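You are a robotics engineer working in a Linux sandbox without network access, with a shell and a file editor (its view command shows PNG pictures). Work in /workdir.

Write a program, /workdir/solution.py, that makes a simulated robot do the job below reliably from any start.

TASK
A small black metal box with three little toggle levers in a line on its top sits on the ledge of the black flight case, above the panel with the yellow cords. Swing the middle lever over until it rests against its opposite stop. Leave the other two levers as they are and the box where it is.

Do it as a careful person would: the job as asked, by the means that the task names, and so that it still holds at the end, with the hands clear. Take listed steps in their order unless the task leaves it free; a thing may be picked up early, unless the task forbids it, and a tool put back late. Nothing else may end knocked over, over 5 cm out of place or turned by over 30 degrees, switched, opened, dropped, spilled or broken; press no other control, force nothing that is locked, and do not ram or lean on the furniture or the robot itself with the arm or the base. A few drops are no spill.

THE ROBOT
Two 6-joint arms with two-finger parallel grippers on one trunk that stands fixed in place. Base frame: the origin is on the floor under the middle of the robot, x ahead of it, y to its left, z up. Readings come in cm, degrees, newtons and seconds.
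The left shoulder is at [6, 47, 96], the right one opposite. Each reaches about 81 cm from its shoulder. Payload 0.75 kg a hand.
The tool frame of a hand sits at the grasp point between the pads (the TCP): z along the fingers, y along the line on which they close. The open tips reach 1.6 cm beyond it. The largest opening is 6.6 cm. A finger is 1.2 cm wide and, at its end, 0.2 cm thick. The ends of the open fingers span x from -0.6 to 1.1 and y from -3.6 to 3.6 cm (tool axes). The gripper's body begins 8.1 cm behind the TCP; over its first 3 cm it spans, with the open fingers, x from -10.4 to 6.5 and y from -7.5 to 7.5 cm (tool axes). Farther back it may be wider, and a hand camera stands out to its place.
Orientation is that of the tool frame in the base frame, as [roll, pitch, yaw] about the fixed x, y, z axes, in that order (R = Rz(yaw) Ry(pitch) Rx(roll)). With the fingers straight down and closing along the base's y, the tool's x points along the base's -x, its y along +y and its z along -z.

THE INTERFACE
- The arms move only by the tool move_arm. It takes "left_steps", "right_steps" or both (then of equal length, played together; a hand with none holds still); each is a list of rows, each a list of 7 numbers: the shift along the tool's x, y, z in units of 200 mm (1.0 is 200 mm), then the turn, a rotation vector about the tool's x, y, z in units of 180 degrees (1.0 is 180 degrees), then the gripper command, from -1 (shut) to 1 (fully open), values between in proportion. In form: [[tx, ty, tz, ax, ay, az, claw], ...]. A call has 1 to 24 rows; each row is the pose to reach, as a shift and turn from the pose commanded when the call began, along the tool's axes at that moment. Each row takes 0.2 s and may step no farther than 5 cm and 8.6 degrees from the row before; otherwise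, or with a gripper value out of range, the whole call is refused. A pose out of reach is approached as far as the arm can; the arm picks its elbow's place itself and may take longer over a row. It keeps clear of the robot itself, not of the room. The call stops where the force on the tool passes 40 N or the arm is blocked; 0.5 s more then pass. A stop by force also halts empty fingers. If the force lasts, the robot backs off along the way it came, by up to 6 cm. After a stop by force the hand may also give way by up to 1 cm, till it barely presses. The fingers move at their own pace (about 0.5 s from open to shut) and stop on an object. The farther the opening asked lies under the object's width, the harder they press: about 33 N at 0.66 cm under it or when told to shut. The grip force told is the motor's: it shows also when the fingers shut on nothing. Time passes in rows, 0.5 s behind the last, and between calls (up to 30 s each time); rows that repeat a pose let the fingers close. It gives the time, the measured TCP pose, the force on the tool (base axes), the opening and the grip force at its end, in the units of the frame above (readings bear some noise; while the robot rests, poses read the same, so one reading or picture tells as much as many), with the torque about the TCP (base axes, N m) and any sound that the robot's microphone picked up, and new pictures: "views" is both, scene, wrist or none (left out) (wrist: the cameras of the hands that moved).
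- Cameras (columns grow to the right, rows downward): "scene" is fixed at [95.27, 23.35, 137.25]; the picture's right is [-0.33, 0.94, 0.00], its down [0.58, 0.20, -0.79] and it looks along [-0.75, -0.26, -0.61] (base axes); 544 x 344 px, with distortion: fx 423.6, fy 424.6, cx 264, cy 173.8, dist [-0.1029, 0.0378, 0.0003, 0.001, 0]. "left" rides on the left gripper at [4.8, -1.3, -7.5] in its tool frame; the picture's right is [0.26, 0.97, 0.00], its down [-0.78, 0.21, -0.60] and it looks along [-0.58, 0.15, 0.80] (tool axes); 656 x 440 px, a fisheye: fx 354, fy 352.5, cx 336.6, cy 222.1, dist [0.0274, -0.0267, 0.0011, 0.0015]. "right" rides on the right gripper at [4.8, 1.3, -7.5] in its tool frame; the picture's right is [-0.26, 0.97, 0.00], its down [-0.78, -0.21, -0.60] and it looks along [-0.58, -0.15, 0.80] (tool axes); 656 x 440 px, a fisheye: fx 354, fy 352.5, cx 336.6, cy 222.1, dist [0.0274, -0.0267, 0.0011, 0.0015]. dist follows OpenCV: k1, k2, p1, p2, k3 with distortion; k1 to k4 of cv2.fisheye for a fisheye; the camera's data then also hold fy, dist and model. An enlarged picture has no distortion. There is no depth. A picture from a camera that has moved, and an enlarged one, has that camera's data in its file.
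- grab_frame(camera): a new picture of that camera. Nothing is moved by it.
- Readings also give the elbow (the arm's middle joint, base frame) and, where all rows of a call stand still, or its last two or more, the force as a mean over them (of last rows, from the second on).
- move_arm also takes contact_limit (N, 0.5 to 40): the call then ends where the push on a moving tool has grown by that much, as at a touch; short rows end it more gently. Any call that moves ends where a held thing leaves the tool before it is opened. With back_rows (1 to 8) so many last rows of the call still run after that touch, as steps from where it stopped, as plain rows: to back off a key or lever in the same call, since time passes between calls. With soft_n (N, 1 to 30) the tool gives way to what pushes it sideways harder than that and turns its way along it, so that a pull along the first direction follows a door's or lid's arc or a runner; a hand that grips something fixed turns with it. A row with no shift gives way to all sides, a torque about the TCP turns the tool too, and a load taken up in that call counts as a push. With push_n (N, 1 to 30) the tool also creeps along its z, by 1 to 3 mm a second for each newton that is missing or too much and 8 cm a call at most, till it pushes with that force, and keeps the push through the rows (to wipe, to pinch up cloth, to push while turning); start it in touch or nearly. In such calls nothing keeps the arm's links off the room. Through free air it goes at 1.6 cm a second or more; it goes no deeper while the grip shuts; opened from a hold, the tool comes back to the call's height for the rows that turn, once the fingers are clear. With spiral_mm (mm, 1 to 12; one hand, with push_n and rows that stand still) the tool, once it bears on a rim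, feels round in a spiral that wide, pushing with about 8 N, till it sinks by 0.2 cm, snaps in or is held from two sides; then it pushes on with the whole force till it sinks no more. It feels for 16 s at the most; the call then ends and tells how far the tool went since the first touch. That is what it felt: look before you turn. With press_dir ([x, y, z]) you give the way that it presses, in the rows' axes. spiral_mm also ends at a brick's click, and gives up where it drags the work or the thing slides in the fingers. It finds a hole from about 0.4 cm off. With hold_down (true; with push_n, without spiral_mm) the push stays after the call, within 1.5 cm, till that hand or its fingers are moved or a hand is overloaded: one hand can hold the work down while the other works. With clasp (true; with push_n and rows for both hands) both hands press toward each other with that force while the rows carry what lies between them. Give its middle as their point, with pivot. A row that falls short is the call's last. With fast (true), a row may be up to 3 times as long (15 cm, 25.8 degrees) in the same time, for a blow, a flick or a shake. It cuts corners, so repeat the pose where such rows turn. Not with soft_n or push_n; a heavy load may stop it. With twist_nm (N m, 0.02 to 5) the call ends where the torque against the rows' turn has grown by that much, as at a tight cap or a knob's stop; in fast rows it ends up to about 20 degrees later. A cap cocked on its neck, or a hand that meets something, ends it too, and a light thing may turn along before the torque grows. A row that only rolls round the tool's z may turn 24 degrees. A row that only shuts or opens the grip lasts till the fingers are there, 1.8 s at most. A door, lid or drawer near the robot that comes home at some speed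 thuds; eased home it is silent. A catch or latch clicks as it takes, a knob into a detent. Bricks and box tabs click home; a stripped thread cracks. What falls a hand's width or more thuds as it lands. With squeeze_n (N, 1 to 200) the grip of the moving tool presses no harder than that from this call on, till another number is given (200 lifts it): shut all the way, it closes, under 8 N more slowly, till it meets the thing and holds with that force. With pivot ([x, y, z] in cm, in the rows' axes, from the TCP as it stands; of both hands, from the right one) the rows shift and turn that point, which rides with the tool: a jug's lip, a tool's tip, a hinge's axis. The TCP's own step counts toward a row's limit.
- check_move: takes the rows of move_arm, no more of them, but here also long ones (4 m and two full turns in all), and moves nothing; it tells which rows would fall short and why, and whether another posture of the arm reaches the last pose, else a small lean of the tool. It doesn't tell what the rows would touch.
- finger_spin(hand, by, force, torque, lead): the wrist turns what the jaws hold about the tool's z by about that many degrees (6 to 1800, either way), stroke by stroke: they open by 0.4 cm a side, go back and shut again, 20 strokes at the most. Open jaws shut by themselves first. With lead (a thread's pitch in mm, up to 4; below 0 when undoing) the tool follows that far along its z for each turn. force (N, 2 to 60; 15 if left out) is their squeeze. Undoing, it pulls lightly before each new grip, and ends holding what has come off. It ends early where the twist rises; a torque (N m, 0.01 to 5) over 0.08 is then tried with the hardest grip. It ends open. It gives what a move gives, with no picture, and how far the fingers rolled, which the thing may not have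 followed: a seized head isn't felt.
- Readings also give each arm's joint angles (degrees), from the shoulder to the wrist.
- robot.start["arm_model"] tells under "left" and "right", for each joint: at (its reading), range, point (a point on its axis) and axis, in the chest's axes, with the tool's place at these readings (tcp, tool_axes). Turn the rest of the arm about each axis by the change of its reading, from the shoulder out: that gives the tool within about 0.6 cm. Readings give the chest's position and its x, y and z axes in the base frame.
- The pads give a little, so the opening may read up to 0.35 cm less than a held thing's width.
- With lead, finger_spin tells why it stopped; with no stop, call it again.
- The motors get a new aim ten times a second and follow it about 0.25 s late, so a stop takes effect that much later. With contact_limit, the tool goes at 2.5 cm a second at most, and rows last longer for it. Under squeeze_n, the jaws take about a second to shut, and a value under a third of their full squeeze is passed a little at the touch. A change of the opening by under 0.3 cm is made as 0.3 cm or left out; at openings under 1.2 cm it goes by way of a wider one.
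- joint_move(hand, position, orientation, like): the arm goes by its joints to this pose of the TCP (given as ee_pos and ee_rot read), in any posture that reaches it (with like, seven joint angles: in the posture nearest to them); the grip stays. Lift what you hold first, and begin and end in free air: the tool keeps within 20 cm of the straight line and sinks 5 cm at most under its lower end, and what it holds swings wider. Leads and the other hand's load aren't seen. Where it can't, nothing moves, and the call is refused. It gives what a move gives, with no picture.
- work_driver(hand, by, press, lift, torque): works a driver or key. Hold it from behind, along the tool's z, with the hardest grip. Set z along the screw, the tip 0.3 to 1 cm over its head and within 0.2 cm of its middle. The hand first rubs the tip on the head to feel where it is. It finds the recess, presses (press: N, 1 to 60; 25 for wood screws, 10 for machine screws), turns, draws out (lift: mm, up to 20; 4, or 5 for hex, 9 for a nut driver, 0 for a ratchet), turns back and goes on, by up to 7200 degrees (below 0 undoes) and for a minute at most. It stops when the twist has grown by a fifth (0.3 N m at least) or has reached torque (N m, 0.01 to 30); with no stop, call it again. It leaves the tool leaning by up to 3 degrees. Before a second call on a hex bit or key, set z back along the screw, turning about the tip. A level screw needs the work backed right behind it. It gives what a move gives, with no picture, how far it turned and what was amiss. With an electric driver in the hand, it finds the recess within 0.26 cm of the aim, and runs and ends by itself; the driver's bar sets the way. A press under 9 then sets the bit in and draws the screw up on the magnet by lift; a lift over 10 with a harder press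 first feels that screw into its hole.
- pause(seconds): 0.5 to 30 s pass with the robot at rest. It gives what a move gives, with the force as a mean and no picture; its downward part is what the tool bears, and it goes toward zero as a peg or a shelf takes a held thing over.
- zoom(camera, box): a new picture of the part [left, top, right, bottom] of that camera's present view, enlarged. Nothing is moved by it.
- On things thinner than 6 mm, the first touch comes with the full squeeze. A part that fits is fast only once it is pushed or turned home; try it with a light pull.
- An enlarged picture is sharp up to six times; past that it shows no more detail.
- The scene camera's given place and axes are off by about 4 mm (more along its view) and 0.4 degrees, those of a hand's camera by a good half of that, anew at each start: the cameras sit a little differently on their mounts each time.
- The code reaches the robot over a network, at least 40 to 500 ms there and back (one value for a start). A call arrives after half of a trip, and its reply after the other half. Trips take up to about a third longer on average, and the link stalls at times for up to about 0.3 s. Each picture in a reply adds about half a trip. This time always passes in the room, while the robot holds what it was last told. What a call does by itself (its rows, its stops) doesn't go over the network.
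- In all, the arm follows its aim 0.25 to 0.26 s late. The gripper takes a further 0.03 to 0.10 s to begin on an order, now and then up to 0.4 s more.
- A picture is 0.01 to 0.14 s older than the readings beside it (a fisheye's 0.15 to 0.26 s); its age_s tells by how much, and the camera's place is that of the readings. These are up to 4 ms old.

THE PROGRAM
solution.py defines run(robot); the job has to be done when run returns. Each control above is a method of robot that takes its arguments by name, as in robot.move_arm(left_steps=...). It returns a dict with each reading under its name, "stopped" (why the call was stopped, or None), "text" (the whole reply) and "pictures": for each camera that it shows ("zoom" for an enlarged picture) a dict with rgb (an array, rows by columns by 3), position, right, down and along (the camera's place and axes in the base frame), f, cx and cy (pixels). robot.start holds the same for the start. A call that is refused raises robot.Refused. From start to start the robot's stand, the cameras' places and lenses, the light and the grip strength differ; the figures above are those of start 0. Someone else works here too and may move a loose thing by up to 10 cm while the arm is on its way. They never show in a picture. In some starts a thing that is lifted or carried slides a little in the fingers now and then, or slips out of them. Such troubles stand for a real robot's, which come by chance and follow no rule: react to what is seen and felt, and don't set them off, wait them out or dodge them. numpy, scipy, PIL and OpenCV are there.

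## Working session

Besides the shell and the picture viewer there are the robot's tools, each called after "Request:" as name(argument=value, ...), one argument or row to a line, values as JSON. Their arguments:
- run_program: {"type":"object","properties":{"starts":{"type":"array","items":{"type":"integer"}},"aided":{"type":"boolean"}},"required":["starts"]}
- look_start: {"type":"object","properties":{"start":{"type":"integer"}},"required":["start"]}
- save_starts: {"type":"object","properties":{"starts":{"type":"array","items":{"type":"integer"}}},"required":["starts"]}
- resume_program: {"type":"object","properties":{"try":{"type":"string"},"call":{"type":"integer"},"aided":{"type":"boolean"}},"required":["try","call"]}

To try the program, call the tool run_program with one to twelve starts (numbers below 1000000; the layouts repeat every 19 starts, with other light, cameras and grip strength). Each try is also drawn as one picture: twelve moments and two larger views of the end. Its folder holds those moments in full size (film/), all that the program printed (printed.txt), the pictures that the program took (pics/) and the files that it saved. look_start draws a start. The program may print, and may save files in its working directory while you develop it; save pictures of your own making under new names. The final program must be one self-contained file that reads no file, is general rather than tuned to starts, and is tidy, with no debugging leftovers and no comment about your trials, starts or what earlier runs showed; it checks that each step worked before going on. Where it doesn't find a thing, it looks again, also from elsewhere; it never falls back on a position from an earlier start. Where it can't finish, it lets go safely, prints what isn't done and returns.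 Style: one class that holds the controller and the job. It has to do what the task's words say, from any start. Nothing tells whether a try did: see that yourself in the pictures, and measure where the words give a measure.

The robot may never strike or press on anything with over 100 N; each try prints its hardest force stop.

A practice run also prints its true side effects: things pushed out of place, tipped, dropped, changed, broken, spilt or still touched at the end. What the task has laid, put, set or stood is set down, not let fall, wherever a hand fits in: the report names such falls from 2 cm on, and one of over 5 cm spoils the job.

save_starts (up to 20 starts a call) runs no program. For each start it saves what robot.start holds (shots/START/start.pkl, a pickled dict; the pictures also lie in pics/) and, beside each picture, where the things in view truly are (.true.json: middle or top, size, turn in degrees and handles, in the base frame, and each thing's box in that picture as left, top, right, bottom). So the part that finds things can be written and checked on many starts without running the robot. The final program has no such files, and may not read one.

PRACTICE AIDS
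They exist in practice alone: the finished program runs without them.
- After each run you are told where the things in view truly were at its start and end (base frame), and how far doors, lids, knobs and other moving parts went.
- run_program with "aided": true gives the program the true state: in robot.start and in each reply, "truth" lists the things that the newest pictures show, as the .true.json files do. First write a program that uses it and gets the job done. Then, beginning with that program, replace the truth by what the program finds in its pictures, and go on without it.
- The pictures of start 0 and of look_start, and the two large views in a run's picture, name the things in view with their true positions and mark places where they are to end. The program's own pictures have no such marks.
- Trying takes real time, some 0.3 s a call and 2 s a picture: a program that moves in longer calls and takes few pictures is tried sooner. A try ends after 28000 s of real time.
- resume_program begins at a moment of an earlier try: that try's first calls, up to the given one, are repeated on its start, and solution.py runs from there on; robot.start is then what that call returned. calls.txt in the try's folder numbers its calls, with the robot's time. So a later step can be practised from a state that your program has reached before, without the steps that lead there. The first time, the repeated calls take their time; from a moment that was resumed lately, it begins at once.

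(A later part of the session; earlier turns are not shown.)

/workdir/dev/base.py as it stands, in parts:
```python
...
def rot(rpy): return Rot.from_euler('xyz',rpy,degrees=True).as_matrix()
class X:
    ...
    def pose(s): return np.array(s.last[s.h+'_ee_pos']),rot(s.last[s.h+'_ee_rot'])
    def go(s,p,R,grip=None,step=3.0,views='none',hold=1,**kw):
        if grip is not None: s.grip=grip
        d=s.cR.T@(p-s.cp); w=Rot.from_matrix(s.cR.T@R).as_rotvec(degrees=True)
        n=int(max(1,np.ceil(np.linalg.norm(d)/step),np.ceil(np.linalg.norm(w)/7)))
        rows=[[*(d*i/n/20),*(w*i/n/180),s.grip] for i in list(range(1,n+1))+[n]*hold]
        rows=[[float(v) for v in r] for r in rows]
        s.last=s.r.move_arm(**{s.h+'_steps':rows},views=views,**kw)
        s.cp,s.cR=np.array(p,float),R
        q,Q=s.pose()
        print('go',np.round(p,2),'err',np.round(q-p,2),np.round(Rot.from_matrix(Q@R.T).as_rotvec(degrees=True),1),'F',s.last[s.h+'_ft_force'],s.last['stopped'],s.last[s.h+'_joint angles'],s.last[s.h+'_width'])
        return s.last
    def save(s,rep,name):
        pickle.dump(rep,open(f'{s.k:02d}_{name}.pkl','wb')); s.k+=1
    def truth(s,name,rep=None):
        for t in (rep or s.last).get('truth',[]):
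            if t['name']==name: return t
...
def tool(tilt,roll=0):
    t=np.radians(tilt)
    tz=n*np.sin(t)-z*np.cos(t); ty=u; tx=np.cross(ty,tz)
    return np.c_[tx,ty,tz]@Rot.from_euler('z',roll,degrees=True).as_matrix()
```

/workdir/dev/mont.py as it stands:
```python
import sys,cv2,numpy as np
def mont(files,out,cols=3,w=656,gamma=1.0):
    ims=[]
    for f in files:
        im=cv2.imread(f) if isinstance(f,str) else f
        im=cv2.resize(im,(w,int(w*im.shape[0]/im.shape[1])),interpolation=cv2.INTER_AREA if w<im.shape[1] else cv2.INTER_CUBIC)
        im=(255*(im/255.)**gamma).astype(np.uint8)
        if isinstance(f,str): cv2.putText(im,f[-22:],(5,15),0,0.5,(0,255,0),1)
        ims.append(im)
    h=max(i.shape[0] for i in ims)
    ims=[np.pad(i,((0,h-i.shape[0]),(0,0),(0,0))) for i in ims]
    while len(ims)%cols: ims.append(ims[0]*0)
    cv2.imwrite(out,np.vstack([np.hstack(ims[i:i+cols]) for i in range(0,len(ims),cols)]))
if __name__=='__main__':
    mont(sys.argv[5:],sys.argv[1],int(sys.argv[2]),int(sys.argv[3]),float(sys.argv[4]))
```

View /workdir/pics/m.png

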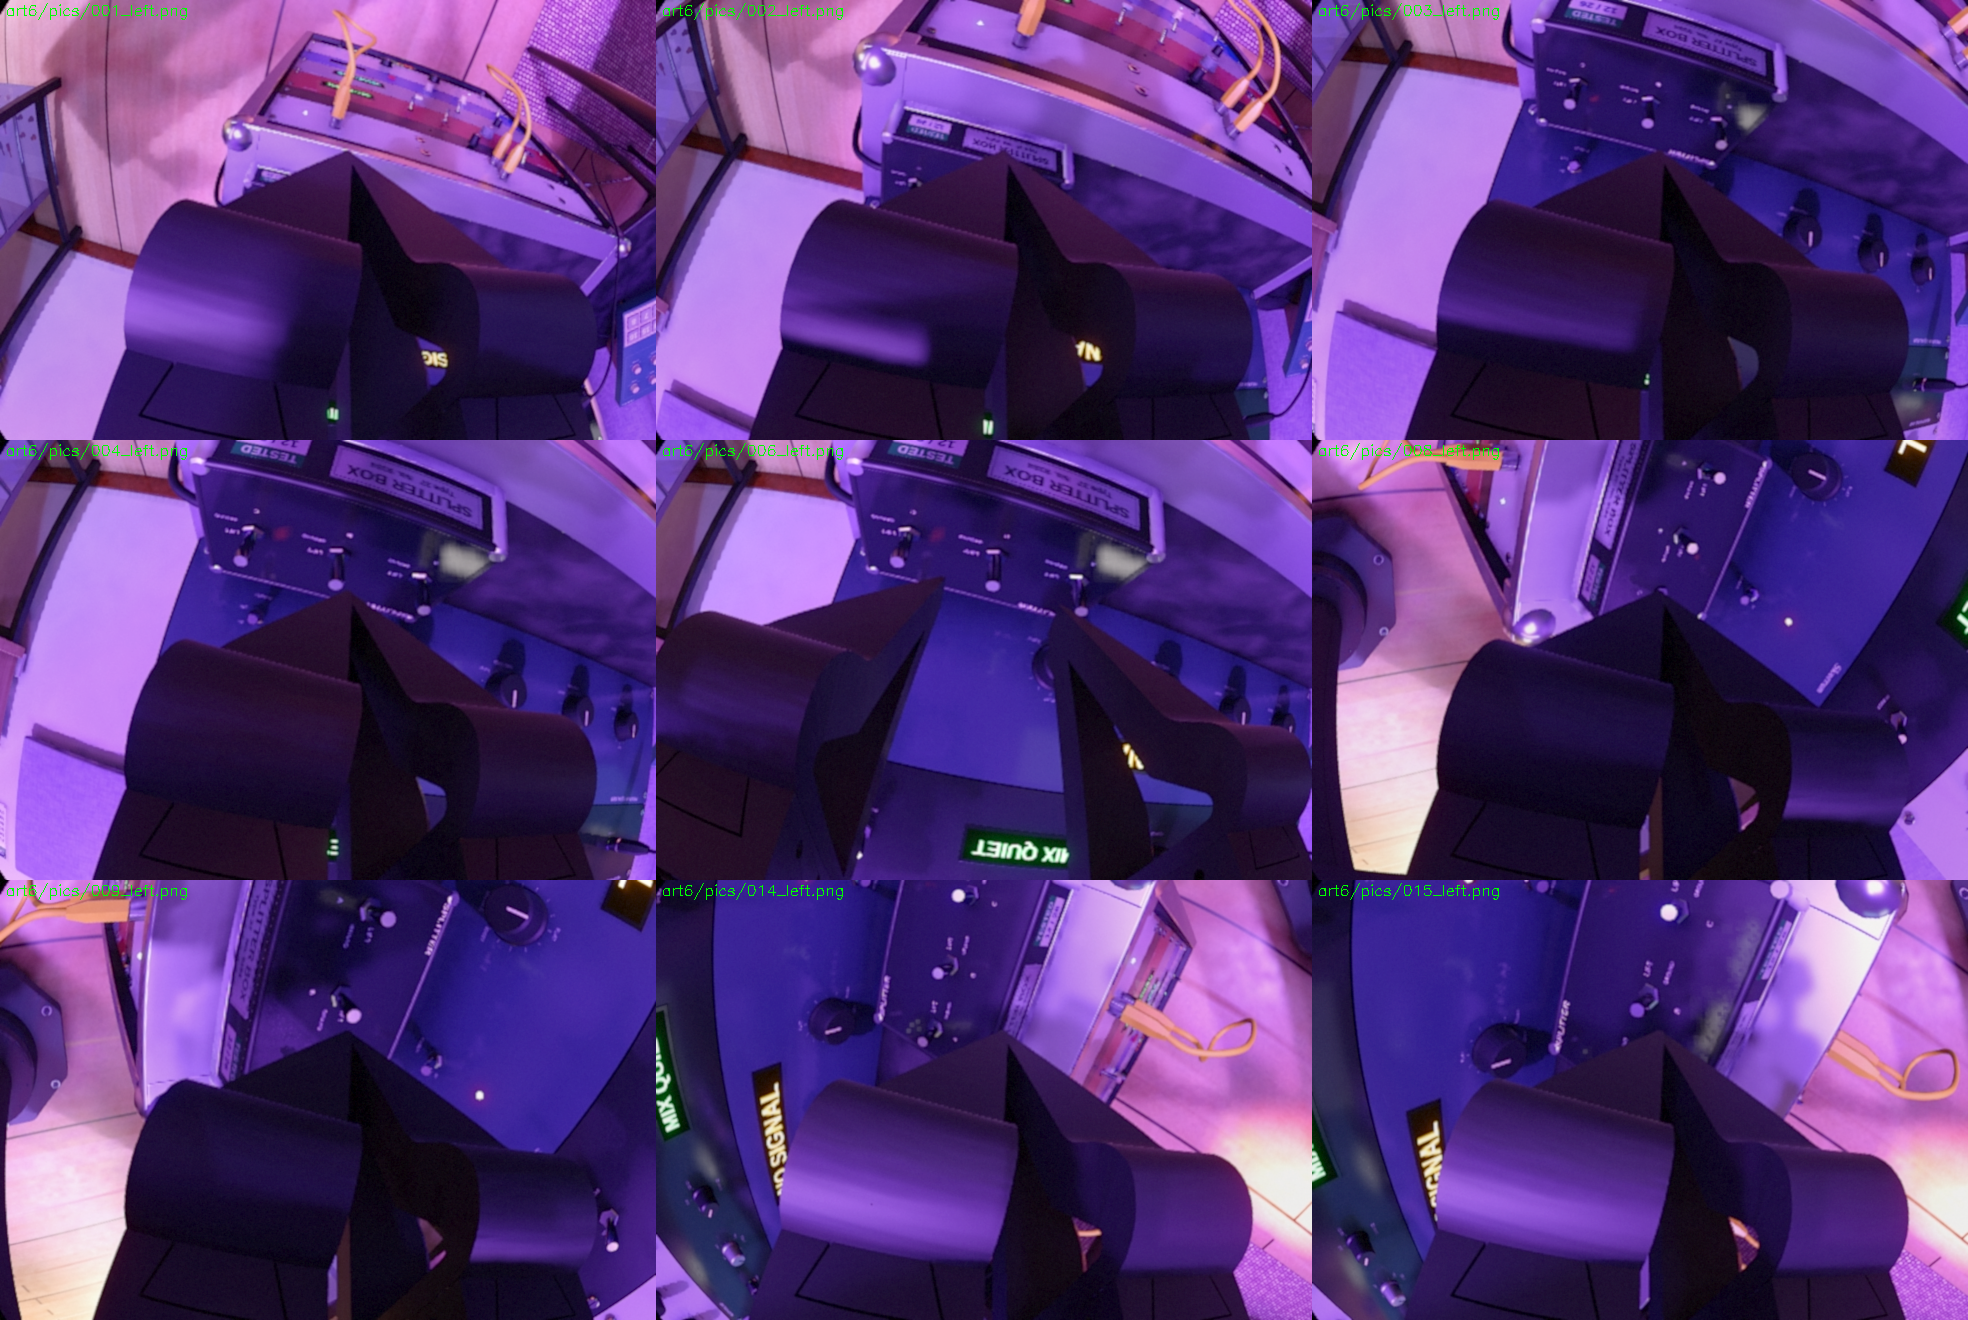

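View /workdir/pics/m2.png

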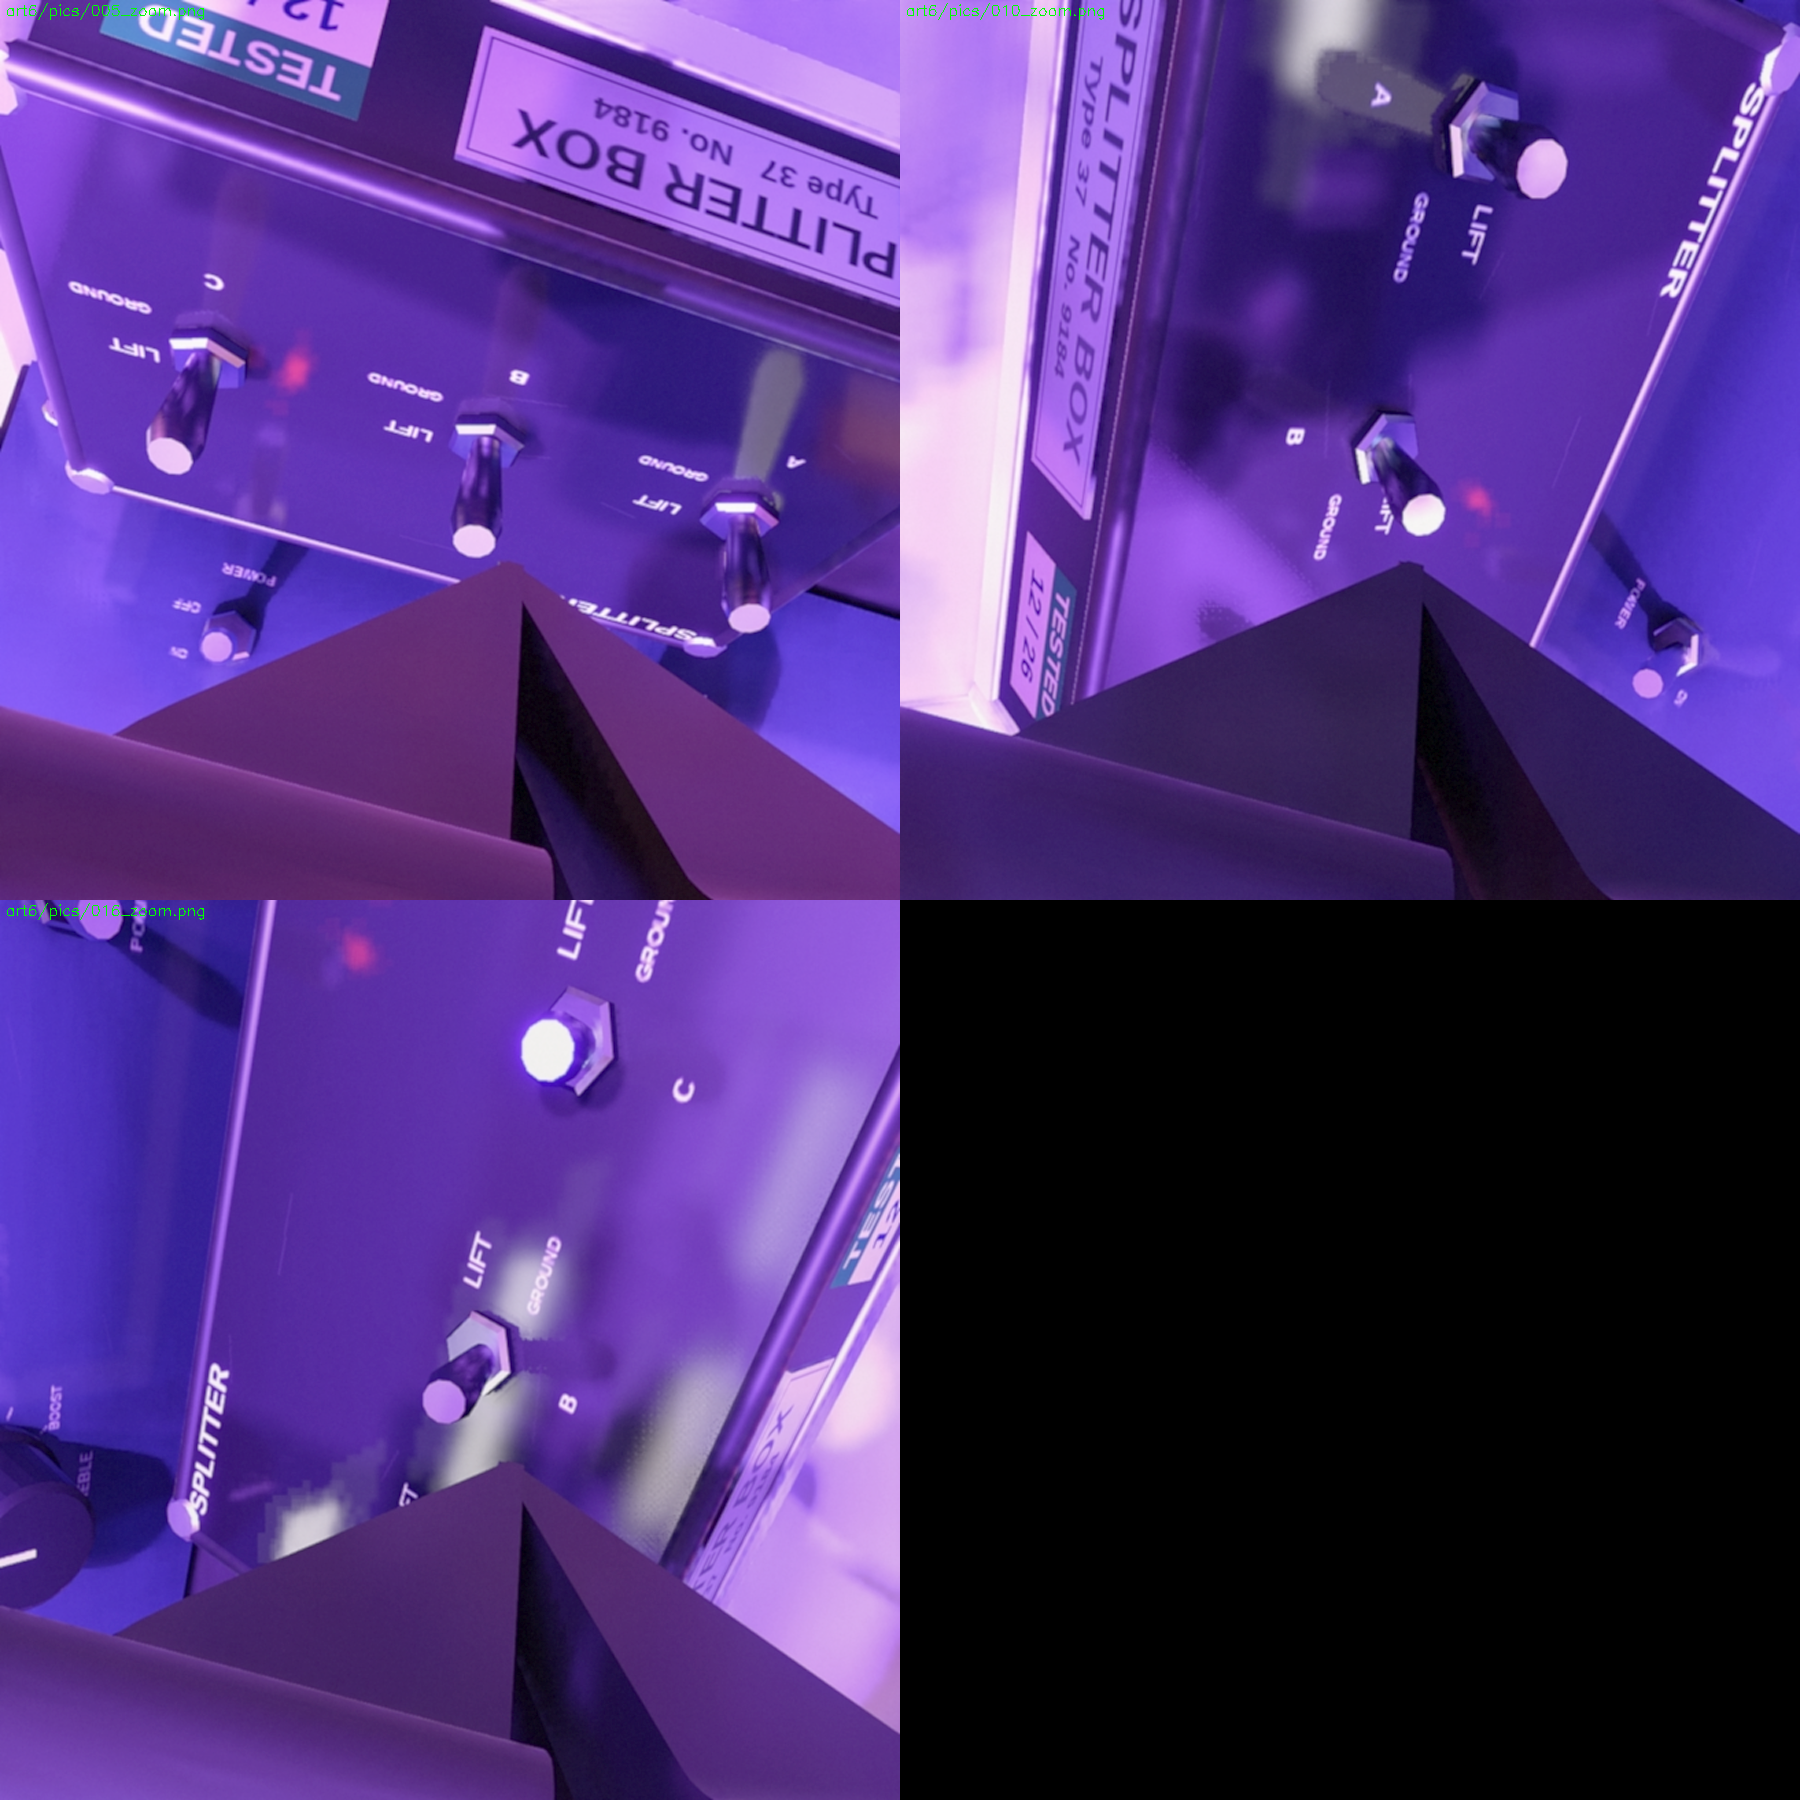

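```bash
cd /workdir; python3 - <<'E'
s=open('dev/base.py').read()
s=s.replace("        return s.last\n    def save","        s.log.append((s.cp.copy(),s.cR.copy(),{k:v for k,v in s.last.items() if k not in('pictures','truth')}))\n        return s.last\n    def save").replace("s.k=0\n","s.k=0; s.log=[]\n")
s=s.replace("    def truth(s,name","""    def cam(s):
        q,Q=s.pose(); st=s.r.start; c=st['pictures'][s.h]
        q0,Q0=np.array(st[s.h+'_ee_pos']),rot(st[s.h+'_ee_rot'])
        A=np.c_[c['right'],c['down'],c['along']]
        return q+Q@Q0.T@(c['position']-q0),Q@Q0.T@A,c
    def zoom(s,P,half,name):
        o,A,c=s.cam(); d=A.T@(P-o); r=np.hypot(d[0],d[1]); th=np.arctan2(r,d[2])
        px=np.array([c['cx'],c['cy']])+c['f']*th*d[:2]/r
        px=np.clip(px,half,np.array([656,440])-half)
        rep=s.r.zoom(camera=s.h,box=[int(px[0]-half),int(px[1]-half),int(px[0]+half),int(px[1]+half)])
        rep['state']={k:v for k,v in s.last.items() if k not in('pictures',)}
        s.save(rep,name); return rep
    def truth(s,name""")
open('dev/base.py','w').write(s)
E
cat dev/base.py > solution.py; cat >> solution.py <<'E'
def run(robot):
    x=X(robot)
    P=np.array(x.truth('splitter box lift b switch')['pivot'])
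    p0=x.cp.copy()
    x.go(p0,tool(30),grip=-1,views='wrist')
    x.zoom(P,70,'far'); x.zoom(P,130,'far2')
    x.go(P-n*10+z*16,tool(30,90),grip=1); x.zoom(P,130,'v1')
    x.go(P-n*4+z*10-u*3,tool(25,90)); x.zoom(P,170,'v2')
    x.go(P-n*3+z*7-u*3,tool(25,90)); x.zoom(P,200,'v3')
    c=P-n*3+z*6
    x.go(c,tool(25,90),grip=0.3); x.zoom(P,170,'v4')
    for d,k in ((n,6),(-n,10),(n,4),(z,8),(-z,10),(z,3),(u,5),(-u,10)):
        for i in range(k):
            c=c+d*0.3; x.go(c,tool(25,90))
        x.zoom(P,170,'s')
    x.go(P-n*7+z*10+u*3,tool(35,0),grip=1); x.zoom(P,170,'v5')
    x.go(P-n*5+z*10+u*3,tool(25,-90)); x.zoom(P,170,'v6')
    x.go(P-n*3+z*6,tool(25,-90),grip=0.3); x.zoom(P,170,'v7')
    x.go(P-n*14+z*15,tool(35,-90))
    pickle.dump((x.log,robot.start['arm_model']),open('log.pkl','wb'))
E
```

```text
(no output)
```

Request:
run_program(
  starts=[7],
  aided=true,
)

```text
start 7: the program ran to its end; ended at 85 s after 82 calls; force stops 0; side effects: none; picture: runs/004_start7/film.png
truly, at the start (base frame, cm): splitter box lift b switch middle [51.2, -2.8, 79.9], turned to -0.0 degrees (shut 0.0, open 44.0); valve compressor power switch middle [53.5, -10.4, 102.8], turned to 44.0 degrees (shut 0.0, open 44.0); headphone amp power switch middle [53.9, -10.1, 93.7], turned to 44.0 degrees (shut 0.0, open 44.0); valve compressor bypass switch middle [58.1, -5.8, 101.8], turned to -0.0 degrees (shut 0.0, open 44.0); splitter box lift c switch middle [48.5, -5.5, 79.9], turned to -0.0 degrees (shut 0.0, open 44.0); equaliser power switch middle [53.9, -10.1, 80.5], turned to 44.0 degrees (shut 0.0, open 44.0); splitter box lift a switch middle [53.9, -0.1, 79.8], turned to -0.0 degrees (shut 0.0, open 44.0); valve compressor make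 up knob middle [63.7, -0.8, 102.3], turned to -0.0 degrees (shut 0.0, open 270.0); yellow link cord middle [65.8, -38.4, 101.9]; splitter box middle [52.0, -3.9, 76.8], turned -135.0 degrees; splitter cord middle [45.9, -11.4, 68.8]; valve compressor attack knob middle [69.0, 4.5, 102.3], turned to -0.0 degrees (shut 0.0, open 270.0); equaliser treble knob middle [60.9, -3.6, 80.8], turned to 135.0 degrees (shut 0.0, open 270.0); headphone amp source knob middle [68.3, 3.8, 92.6], turned to -0.0 degrees (shut 0.0, open 120.0); yellow patch cord plug middle [47.1, 2.4, 67.5], turned -135.0 degrees; equaliser high mid knob middle [66.9, 2.4, 80.8], turned to 135.0 degrees (shut 0.0, open 270.0)
truly, at the end (base frame, cm): splitter box lift b switch middle [51.2, -2.8, 79.9], turned to -0.0 degrees (shut 0.0, open 44.0); splitter box lift a switch middle [53.9, -0.1, 79.8], turned to -0.0 degrees (shut 0.0, open 44.0); splitter box lift c switch middle [48.5, -5.5, 79.9], turned to -0.0 degrees (shut 0.0, open 44.0); valve compressor power switch middle [53.5, -10.4, 102.8], turned to 44.0 degrees (shut 0.0, open 44.0); headphone amp power switch middle [53.9, -10.1, 93.7], turned to 44.0 degrees (shut 0.0, open 44.0); splitter box middle [52.0, -3.9, 76.8], turned -135.0 degrees; valve compressor bypass switch middle [58.1, -5.8, 101.8], turned to -0.0 degrees (shut 0.0, open 44.0); equaliser power switch middle [53.9, -10.1, 80.5], turned to 44.0 degrees (shut 0.0, open 44.0); equaliser treble knob middle [60.9, -3.6, 80.8], turned to 135.0 degrees (shut 0.0, open 270.0); valve compressor make up knob middle [63.7, -0.8, 102.3], turned to -0.0 degrees (shut 0.0, open 270.0); yellow patch cord plug middle [47.1, 2.4, 67.5], turned -135.0 degrees; headphone amp source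 knob middle [68.3, 3.8, 92.6], turned to -0.0 degrees (shut 0.0, open 120.0); equaliser high mid knob middle [66.9, 2.4, 80.8], turned to 135.0 degrees (shut 0.0, open 270.0); valve compressor attack knob middle [69.0, 4.5, 102.3], turned to -0.0 degrees (shut 0.0, open 270.0); yellow patch cord plug middle [47.1, 2.4, 63.8], turned -135.0 degrees; splitter cord middle [45.9, -11.4, 68.8]
truly, parts that move: splitter box lift b switch turns from 0 (shut) to 44 (open) degrees: -0 at the start, -0 to -0 on the way, -0 at the end; valve compressor power switch turns from 0 (shut) to 44 (open) degrees: 44 at the start, 44 to 44 on the way, 44 at the end; headphone amp power switch turns from 0 (shut) to 44 (open) degrees: 44 at the start, 44 to 44 on the way, 44 at the end; valve compressor bypass switch turns from 0 (shut) to 44 (open) degrees: -0 at the start, -0 to -0 on the way, -0 at the end; splitter box lift c switch turns from 0 (shut) to 44 (open) degrees: -0 at the start, -0 to -0 on the way, -0 at the end; equaliser power switch turns from 0 (shut) to 44 (open) degrees: 44 at the start, 44 to 44 on the way, 44 at the end; splitter box lift a switch turns from 0 (shut) to 44 (open) degrees: -0 at the start, -0 to -0 on the way, -0 at the end; valve compressor make up knob turns from 0 (shut) to 270 (open) degrees: -0 at the start, -0 to -0 on the way, -0 at the end
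 [48.2, 52.1, 0.0, 51.1, -1.4, 52.1, -86.4] 4.3
go [49.9  -0.65 84.9 ] err [-0.11 -0.19 -0.21] [ 0.1  0.4 -0.2] F [8.2, -8.6, 1.7] None [47.8, 52.1, 0.0, 51.1, -1.2, 52.1, -86.8] 4.3
go [50.12 -0.44 84.9 ] err [-0.11 -0.19 -0.24] [ 0.1  0.4 -0.2] F [8.9, -11.2, 2.3] None [47.5, 52.1, 0.0, 51.2, -1.1, 52.1, -87.2] 4.3
go [50.33 -0.23 84.9 ] err [-0.09 -0.16 -0.27] [ 0.1  0.4 -0.2] F [2.7, -4.9, 0.6] None [47.2, 52.1, 0.0, 51.2, -0.9, 52.1, -87.6] 4.3
go [ 5.054e+01 -2.000e-02  8.490e+01] err [-0.13 -0.22 -0.26] [ 0.1  0.4 -0.2] F [-1.4, 0.1, 0.4] None [46.9, 52.1, 0.0, 51.2, -0.8, 52.1, -87.9] 4.3
go [50.33 -0.23 84.9 ] err [ 0.09  0.01 -0.27] [ 0.1  0.4 -0.2] F [8.4, -7.9, 1.5] None [46.9, 52.1, 0.0, 51.2, -0.8, 52.1, -87.9] 4.3
go [50.12 -0.44 84.9 ] err [ 0.18  0.12 -0.3 ] [ 0.2  0.5 -0.1] F [-2.1, 2.3, 0.4] None [47.1, 52.1, 0.0, 51.3, -0.8, 52.1, -87.6] 4.3
go [49.9  -0.65 84.9 ] err [ 0.14  0.07 -0.29] [ 0.1  0.4 -0.1] F [1.8, -0.3, 0.4] None [47.5, 52.1, 0.0, 51.2, -1.0, 52.1, -87.2] 4.3
go [49.69 -0.87 84.9 ] err [ 0.15  0.12 -0.28] [ 0.1  0.4 -0.1] F [-0.7, 1.5, -0.3] None [47.7, 52.1, 0.0, 51.2, -1.2, 52.1, -86.9] 4.3
go [49.48 -1.08 84.9 ] err [ 0.13  0.12 -0.28] [ 0.1  0.4 -0.2] F [-5.0, 6.8, -0.8] None [48.0, 52.1, 0.0, 51.2, -1.3, 52.1, -86.5] 4.3
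go [49.27 -1.29 84.9 ] err [ 0.11  0.12 -0.27] [ 0.1  0.4 -0.2] F [-2.3, 4.0, -0.1] None [48.3, 52.1, 0.0, 51.2, -1.5, 52.1, -86.1] 4.3
go [49.05 -1.5  84.9 ] err [ 0.13  0.15 -0.25] [ 0.1  0.4 -0.1] F [-3.2, 4.9, 0.3] None [48.6, 52.1, 0.0, 51.2, -1.7, 52.1, -85.7] 4.3
go [48.84 -1.72 84.9 ] err [ 0.18  0.19 -0.22] [ 0.1  0.4 -0.1] F [-17.1, 19.8, -1.1] None [48.9, 52.2, 0.0, 51.1, -1.8, 52.2, -85.4] 4.3
go [48.63 -1.93 84.9 ] err [ 0.11  0.14 -0.19] [ 0.1  0.4 -0.1] F [-14.6, 18.3, -1.4] None [49.3, 52.2, 0.0, 51.0, -2.1, 52.3, -85.0] 4.3
go [48.42 -2.14 84.9 ] err [ 0.15  0.17 -0.11] [ 0.2  0.4 -0.2] F [-16.1, 19.4, -0.9] None [49.5, 52.2, 0.0, 50.8, -2.2, 52.5, -84.7] 4.3
go [48.77  3.87 88.6 ] err [-0.22 -0.1  -1.72] [ 1.1  1.3 -0.5] F [17.1, -17.8, -5.6] None [45.4, 36.6, 0.0, 79.0, 0.4, 31.2, -0.3] 6.6
go [50.19  2.46 88.6 ] err [-0.22 -0.05  0.36] [ 0.1 -0.2 -0.5] F [-14.3, 14.0, -0.7] None [45.4, 43.3, 0.0, 59.6, -0.1, 52.0, 89.9] 6.6
go [49.48 -1.08 84.6 ] err [0.17 0.22 0.22] [0.4 0.4 0. ] F [-19.1, 21.5, 1.3] None [48.0, 51.9, 0.0, 51.3, -1.6, 52.3, 93.7] 4.3
go [41.7  6.7 93.6] err [ 0.26  0.03 -1.14] [1.1 1.3 0.2] F [14.5, -15.1, -2.4] None [49.0, 20.2, 0.0, 95.3, -4.2, 31.2, 97.1] 4.3
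```

```bash
cd /workdir; d=runs/004_start7; cut -c1-150 $d/printed.txt | head -50; python3 dev/mont.py pics/m.png 4 480 0.7 $d/pics/001_left.png $d/pics/*zoom.png
```

```text
go [ 33.58  11.22 101.68] err [-0.01 -0.27 -0.62] [ 0.9  0.5 -0.2] F [9.8, -16.3, 3.6] None [54.7, 1.5, 0.0, 102.6, -6.6, 47.5, 12.7] 0.0
go [44.53  3.87 94.6 ] err [-0.37  0.08  0.39] [-0.3 -0.   0.3] F [-14.8, 15.9, -2.4] None [49.2, 26.2, 0.0, 79.3, -3.0, 44.4, -83.9] 6.6
go [46.65 -2.49 88.6 ] err [0.03 0.15 0.51] [-0.2 -0.1  0. ] F [-18.1, 23.9, -2.8] None [51.3, 46.7, 0.0, 53.0, -3.2, 55.3, -82.5] 6.6
go [47.36 -3.2  85.6 ] err [-0.25  0.25  0.47] [ 0.1  0.3 -0.1] F [-18.0, 22.9, 0.1] None [51.3, 50.8, 0.0, 51.0, -3.2, 53.6, -82.5] 6.6
go [49.48 -1.08 84.6 ] err [-0.07 -0.21  0.92] [-0.5 -0.2 -0.2] F [4.3, -7.4, 5.9] None [48.4, 51.0, 0.0, 51.8, -1.6, 51.7, -86.0] 4.3
go [49.69 -1.29 84.6 ] err [-0.25 -0.01  0.55] [-0.1  0.1 -0.2] F [-21.2, 22.9, -1.2] None [48.4, 51.8, 0.0, 51.0, -1.6, 52.2, -86.1] 4.3
go [49.9 -1.5 84.6] err [-0.22 -0.06  0.47] [-0.1  0.1 -0.1] F [-22.4, 24.9, 0.5] None [48.4, 52.9, 0.0, 48.9, -1.5, 53.1, -86.1] 4.3
go [50.12 -1.72 84.6 ] err [-0.2  -0.08  0.49] [-0.1  0.1 -0.2] F [-22.5, 25.6, 0.4] None [48.4, 54.0, 0.0, 46.9, -1.5, 54.2, -86.2] 4.3
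go [50.33 -1.93 84.6 ] err [-0.19 -0.12  0.4 ] [-0.1  0.1 -0.2] F [-23.5, 24.7, -0.4] None [48.4, 55.0, 0.0, 45.0, -1.5, 55.1, -86.2] 4.3
go [50.54 -2.14 84.6 ] err [-0.17 -0.13  0.34] [-0.1  0.1 -0.2] F [-23.5, 26.1, -0.5] None [48.3, 56.2, 0.0, 42.8, -1.4, 56.1, -86.3] 4.3
go [50.75 -2.35 84.6 ] err [-0.14 -0.14  0.37] [-0.1  0.1 -0.2] F [-24.6, 27.6, -0.7] None [48.3, 57.3, 0.0, 40.6, -1.4, 57.1, -86.3] 4.3
go [50.54 -2.14 84.6 ] err [-0.07 -0.17 -0.23] [ 0.1  0.4 -0.2] F [14.3, -15.6, 2.6] None [48.3, 57.3, 0.0, 41.6, -1.4, 56.5, -86.4] 4.3
go [50.33 -1.93 84.6 ] err [-0.22  0.01 -1.44] [ 0.9  1.1 -0.2] F [20.9, -23.1, -2.0] None [48.3, 57.3, 0.0, 43.8, -1.4, 55.4, -86.4] 4.3
go [50.12 -1.72 84.6 ] err [-0.32  0.15 -2.2 ] [ 1.4  1.6 -0.3] F [25.6, -28.0, -3.5] None [48.3, 56.9, 0.0, 45.7, -1.4, 54.5, -86.4] 4.3
go [49.9 -1.5 84.6] err [-0.34  0.16 -2.14] [ 1.3  1.5 -0.3] F [24.0, -27.6, -4.3] None [48.3, 55.7, 0.0, 48.0, -1.4, 53.4, -86.4] 4.3
go [49.69 -1.29 84.6 ] err [-0.31  0.15 -2.14] [ 1.4  1.6 -0.3] F [24.7, -26.6, -4.3] None [48.3, 55.0, 0.0, 49.5, -1.4, 52.7, -86.4] 4.3
go [49.48 -1.08 84.6 ] err [-0.3   0.19 -2.05] [ 1.3  1.5 -0.3] F [22.4, -26.7, -4.5] None [48.3, 54.0, 0.0, 51.2, -1.4, 51.8, -86.4] 4.3
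go [49.27 -0.87 84.6 ] err [-0.31  0.21 -2.1 ] [ 1.3  1.5 -0.3] F [21.7, -24.2, -4.2] None [48.3, 53.1, 0.0, 53.1, -1.4, 50.9, -86.4] 4.3
go [49.05 -0.65 84.6 ] err [-0.26  0.2  -2.11] [ 1.4  1.6 -0.3] F [21.9, -24.8, -4.7] None [48.3, 52.4, 0.0, 54.4, -1.4, 50.3, -86.4] 4.3
go [48.84 -0.44 84.6 ] err [-0.23  0.19 -2.02] [ 1.3  1.5 -0.3] F [22.1, -24.2, -4.8] None [48.3, 51.6, 0.0, 55.9, -1.4, 49.5, -86.3] 4.3
go [48.63 -0.23 84.6 ] err [-0.24  0.2  -2.  ] [ 1.3  1.5 -0.3] F [21.0, -23.9, -4.5] None [48.3, 50.8, 0.0, 57.5, -1.4, 48.8, -86.3] 4.3
go [48.84 -0.44 84.6 ] err [-0.39  0.37 -1.82] [ 1.3  1.4 -0.3] F [-6.5, 8.8, -6.4] None [48.3, 50.7, 0.0, 57.2, -1.5, 49.0, -86.3] 4.3
go [49.05 -0.65 84.6 ] err [-0.26  0.19 -0.91] [ 0.6  0.8 -0.3] F [-12.6, 14.0, -3.7] None [48.3, 50.7, 0.0, 55.6, -1.5, 49.7, -86.2] 4.3
go [49.27 -0.87 84.6 ] err [-0.14  0.04  0.07] [ 0.1  0.4 -0.2] F [-17.9, 20.8, -1.0] None [48.3, 50.8, 0.0, 53.8, -1.5, 50.7, -86.2] 4.3
go [49.48 -1.08 84.6 ] err [-0.13  0.02  0.41] [-0.1  0.1 -0.2] F [-20.5, 23.5, 0.3] None [48.3, 51.2, 0.0, 52.3, -1.5, 51.5, -86.2] 4.3
go [49.48 -1.08 84.9 ] err [-0.1   0.01  0.16] [-0.1  0.1 -0.2] F [-11.3, 12.7, 0.3] None [48.3, 51.3, 0.0, 52.1, -1.5, 51.7, -86.2] 4.3
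go [49.48 -1.08 85.2 ] err [-0.12  0.03  0.05] [ 0.1  0.4 -0.2] F [-18.8, 20.5, -0.8] None [48.3, 51.3, 0.0, 51.6, -1.5, 52.4, -86.2] 4.3
go [49.48 -1.08 85.5 ] err [-0.16  0.06 -0.19] [ 0.2  0.5 -0.2] F [-16.6, 19.2, -2.1] None [48.3, 51.3, 0.0, 51.4, -1.5, 52.7, -86.2] 4.3
go [49.48 -1.08 85.8 ] err [-0.2   0.1  -0.49] [ 0.4  0.6 -0.2] F [-13.8, 16.7, -3.2] None [48.3, 51.3, 0.0, 51.4, -1.5, 53.0, -86.2] 4.3
go [49.48 -1.08 86.1 ] err [-0.17  0.1  -0.63] [ 0.4  0.7 -0.1] F [-15.2, 16.1, -2.1] None [48.3, 51.3, 0.0, 51.0, -1.5, 53.6, -86.2] 4.3
go [49.48 -1.08 86.4 ] err [-0.19  0.13 -0.86] [ 0.6  0.8 -0.1] F [-12.7, 15.8, -4.2] None [48.3, 51.3, 0.0, 50.8, -1.5, 54.0, -86.2] 4.3
go [49.48 -1.08 86.7 ] err [-0.13  0.05 -0.81] [ 0.5  0.8 -0.1] F [-14.4, 16.3, -3.8] None [48.3, 51.3, 0.0, 50.1, -1.5, 54.5, -86.2] 4.3
go [49.48 -1.08 87.  ] err [-0.16  0.08 -1.09] [ 0.7  0.8 -0.1] F [-2.3, 2.7, -2.7] None [48.3, 51.3, 0.0, 50.1, -1.5, 54.7, -86.2] 4.3
go [49.48 -1.08 86.7 ] err [-0.16  0.08 -0.77] [ 0.6  0.8 -0.1] F [-3.9, 5.4, -1.5] None [48.3, 51.3, 0.0, 50.0, -1.5, 54.7, -86.2] 4.3
go [49.48 -1.08 86.4 ] err [-0.07 -0.02 -0.38] [ 0.4  0.6 -0.1] F [-1.5, 0.3, 1.5] None [48.3, 51.3, 0.0, 50.0, -1.5, 54.4, -86.2] 4.3
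go [49.48 -1.08 86.1 ] err [-0.04 -0.09 -0.17] [ 0.1  0.4 -0.2] F [10.2, -12.4, 2.4] None [48.3, 51.3, 0.0, 50.2, -1.5, 53.8, -86.2] 4.3
go [49.48 -1.08 85.8 ] err [ 0.   -0.16  0.1 ] [-0.1  0.1 -0.2] F [9.4, -12.3, 4.7] None [48.3, 51.3, 0.0, 50.4, -1.5, 53.4, -86.2] 4.3
go [49.48 -1.08 85.5 ] err [ 0.02 -0.17  0.22] [-0.2  0.1 -0.2] F [8.1, -10.2, 4.9] None [48.3, 51.3, 0.0, 50.8, -1.5, 52.8, -86.2] 4.3
go [49.48 -1.08 85.2 ] err [ 0.03 -0.18  0.5 ] [-0.3  0.  -0.2] F [0.9, -2.2, 3.5] None [48.3, 51.3, 0.0, 50.8, -1.5, 52.7, -86.2] 4.3
go [49.48 -1.08 84.9 ] err [ 0.07 -0.23  0.8 ] [-0.6 -0.1 -0.2] F [0.6, -1.5, 5.4] None [48.3, 51.4, 0.0, 50.9, -1.5, 52.3, -86.2] 4.3
go [49.48 -1.08 84.6 ] err [ 0.11 -0.24  0.83] [-0.5 -0.1 -0.2] F [-2.4, 2.7, 4.3] None [48.3, 51.6, 0.0, 50.9, -1.5, 52.1, -86.2] 4.3
go [49.48 -1.08 84.3 ] err [ 0.14 -0.31  0.96] [-0.7 -0.3 -0.2] F [4.1, -5.2, 6.0] None [48.3, 51.7, 0.0, 51.0, -1.5, 51.6, -86.2] 4.3
go [49.48 -1.08 84.  ] err [ 0.15 -0.3   0.92] [-0.6 -0.1 -0.2] F [1.4, -0.4, 5.0] None [48.3, 52.1, 0.0, 51.1, -1.5, 51.4, -86.2] 4.3
go [49.48 -1.08 84.3 ] err [ 0.12 -0.29  0.55] [-0.6 -0.1 -0.2] F [-5.3, 5.5, 1.9] None [48.3, 52.1, 0.0, 51.1, -1.5, 51.3, -86.2] 4.3
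go [49.48 -1.08 84.6 ] err [ 0.1  -0.25  0.2 ] [-0.4  0.  -0.2] F [6.1, -7.8, 2.1] None [48.3, 52.1, 0.0, 51.1, -1.5, 51.4, -86.2] 4.3
go [49.48 -1.08 84.9 ] err [-0.04 -0.06 -0.22] [ 0.1  0.4 -0.2] F [-10.9, 11.2, -1.2] None [48.3, 52.1, 0.0, 51.1, -1.5, 52.1, -86.2] 4.3
go [49.69 -0.87 84.9 ] err [-0.17 -0.25 -0.22] [ 0.1  0.4 -0.2] F [-4.4, 3.4, 0.8] None [48.2, 52.1, 0.0, 51.1, -1.4, 52.1, -86.4] 4.3
go [49.9  -0.65 84.9 ] err [-0.11 -0.19 -0.21] [ 0.1  0.4 -0.2] F [8.2, -8.6, 1.7] None [47.8, 52.1, 0.0, 51.1, -1.2, 52.1, -86.8] 4.3
go [50.12 -0.44 84.9 ] err [-0.11 -0.19 -0.24] [ 0.1  0.4 -0.2] F [8.9, -11.2, 2.3] None [47.5, 52.1, 0.0, 51.2, -1.1, 52.1, -87.2] 4.3
go [50.33 -0.23 84.9 ] err [-0.09 -0.16 -0.27] [ 0.1  0.4 -0.2] F [2.7, -4.9, 0.6] None [47.2, 52.1, 0.0, 51.2, -0.9, 52.1, -87.6] 4.3
```

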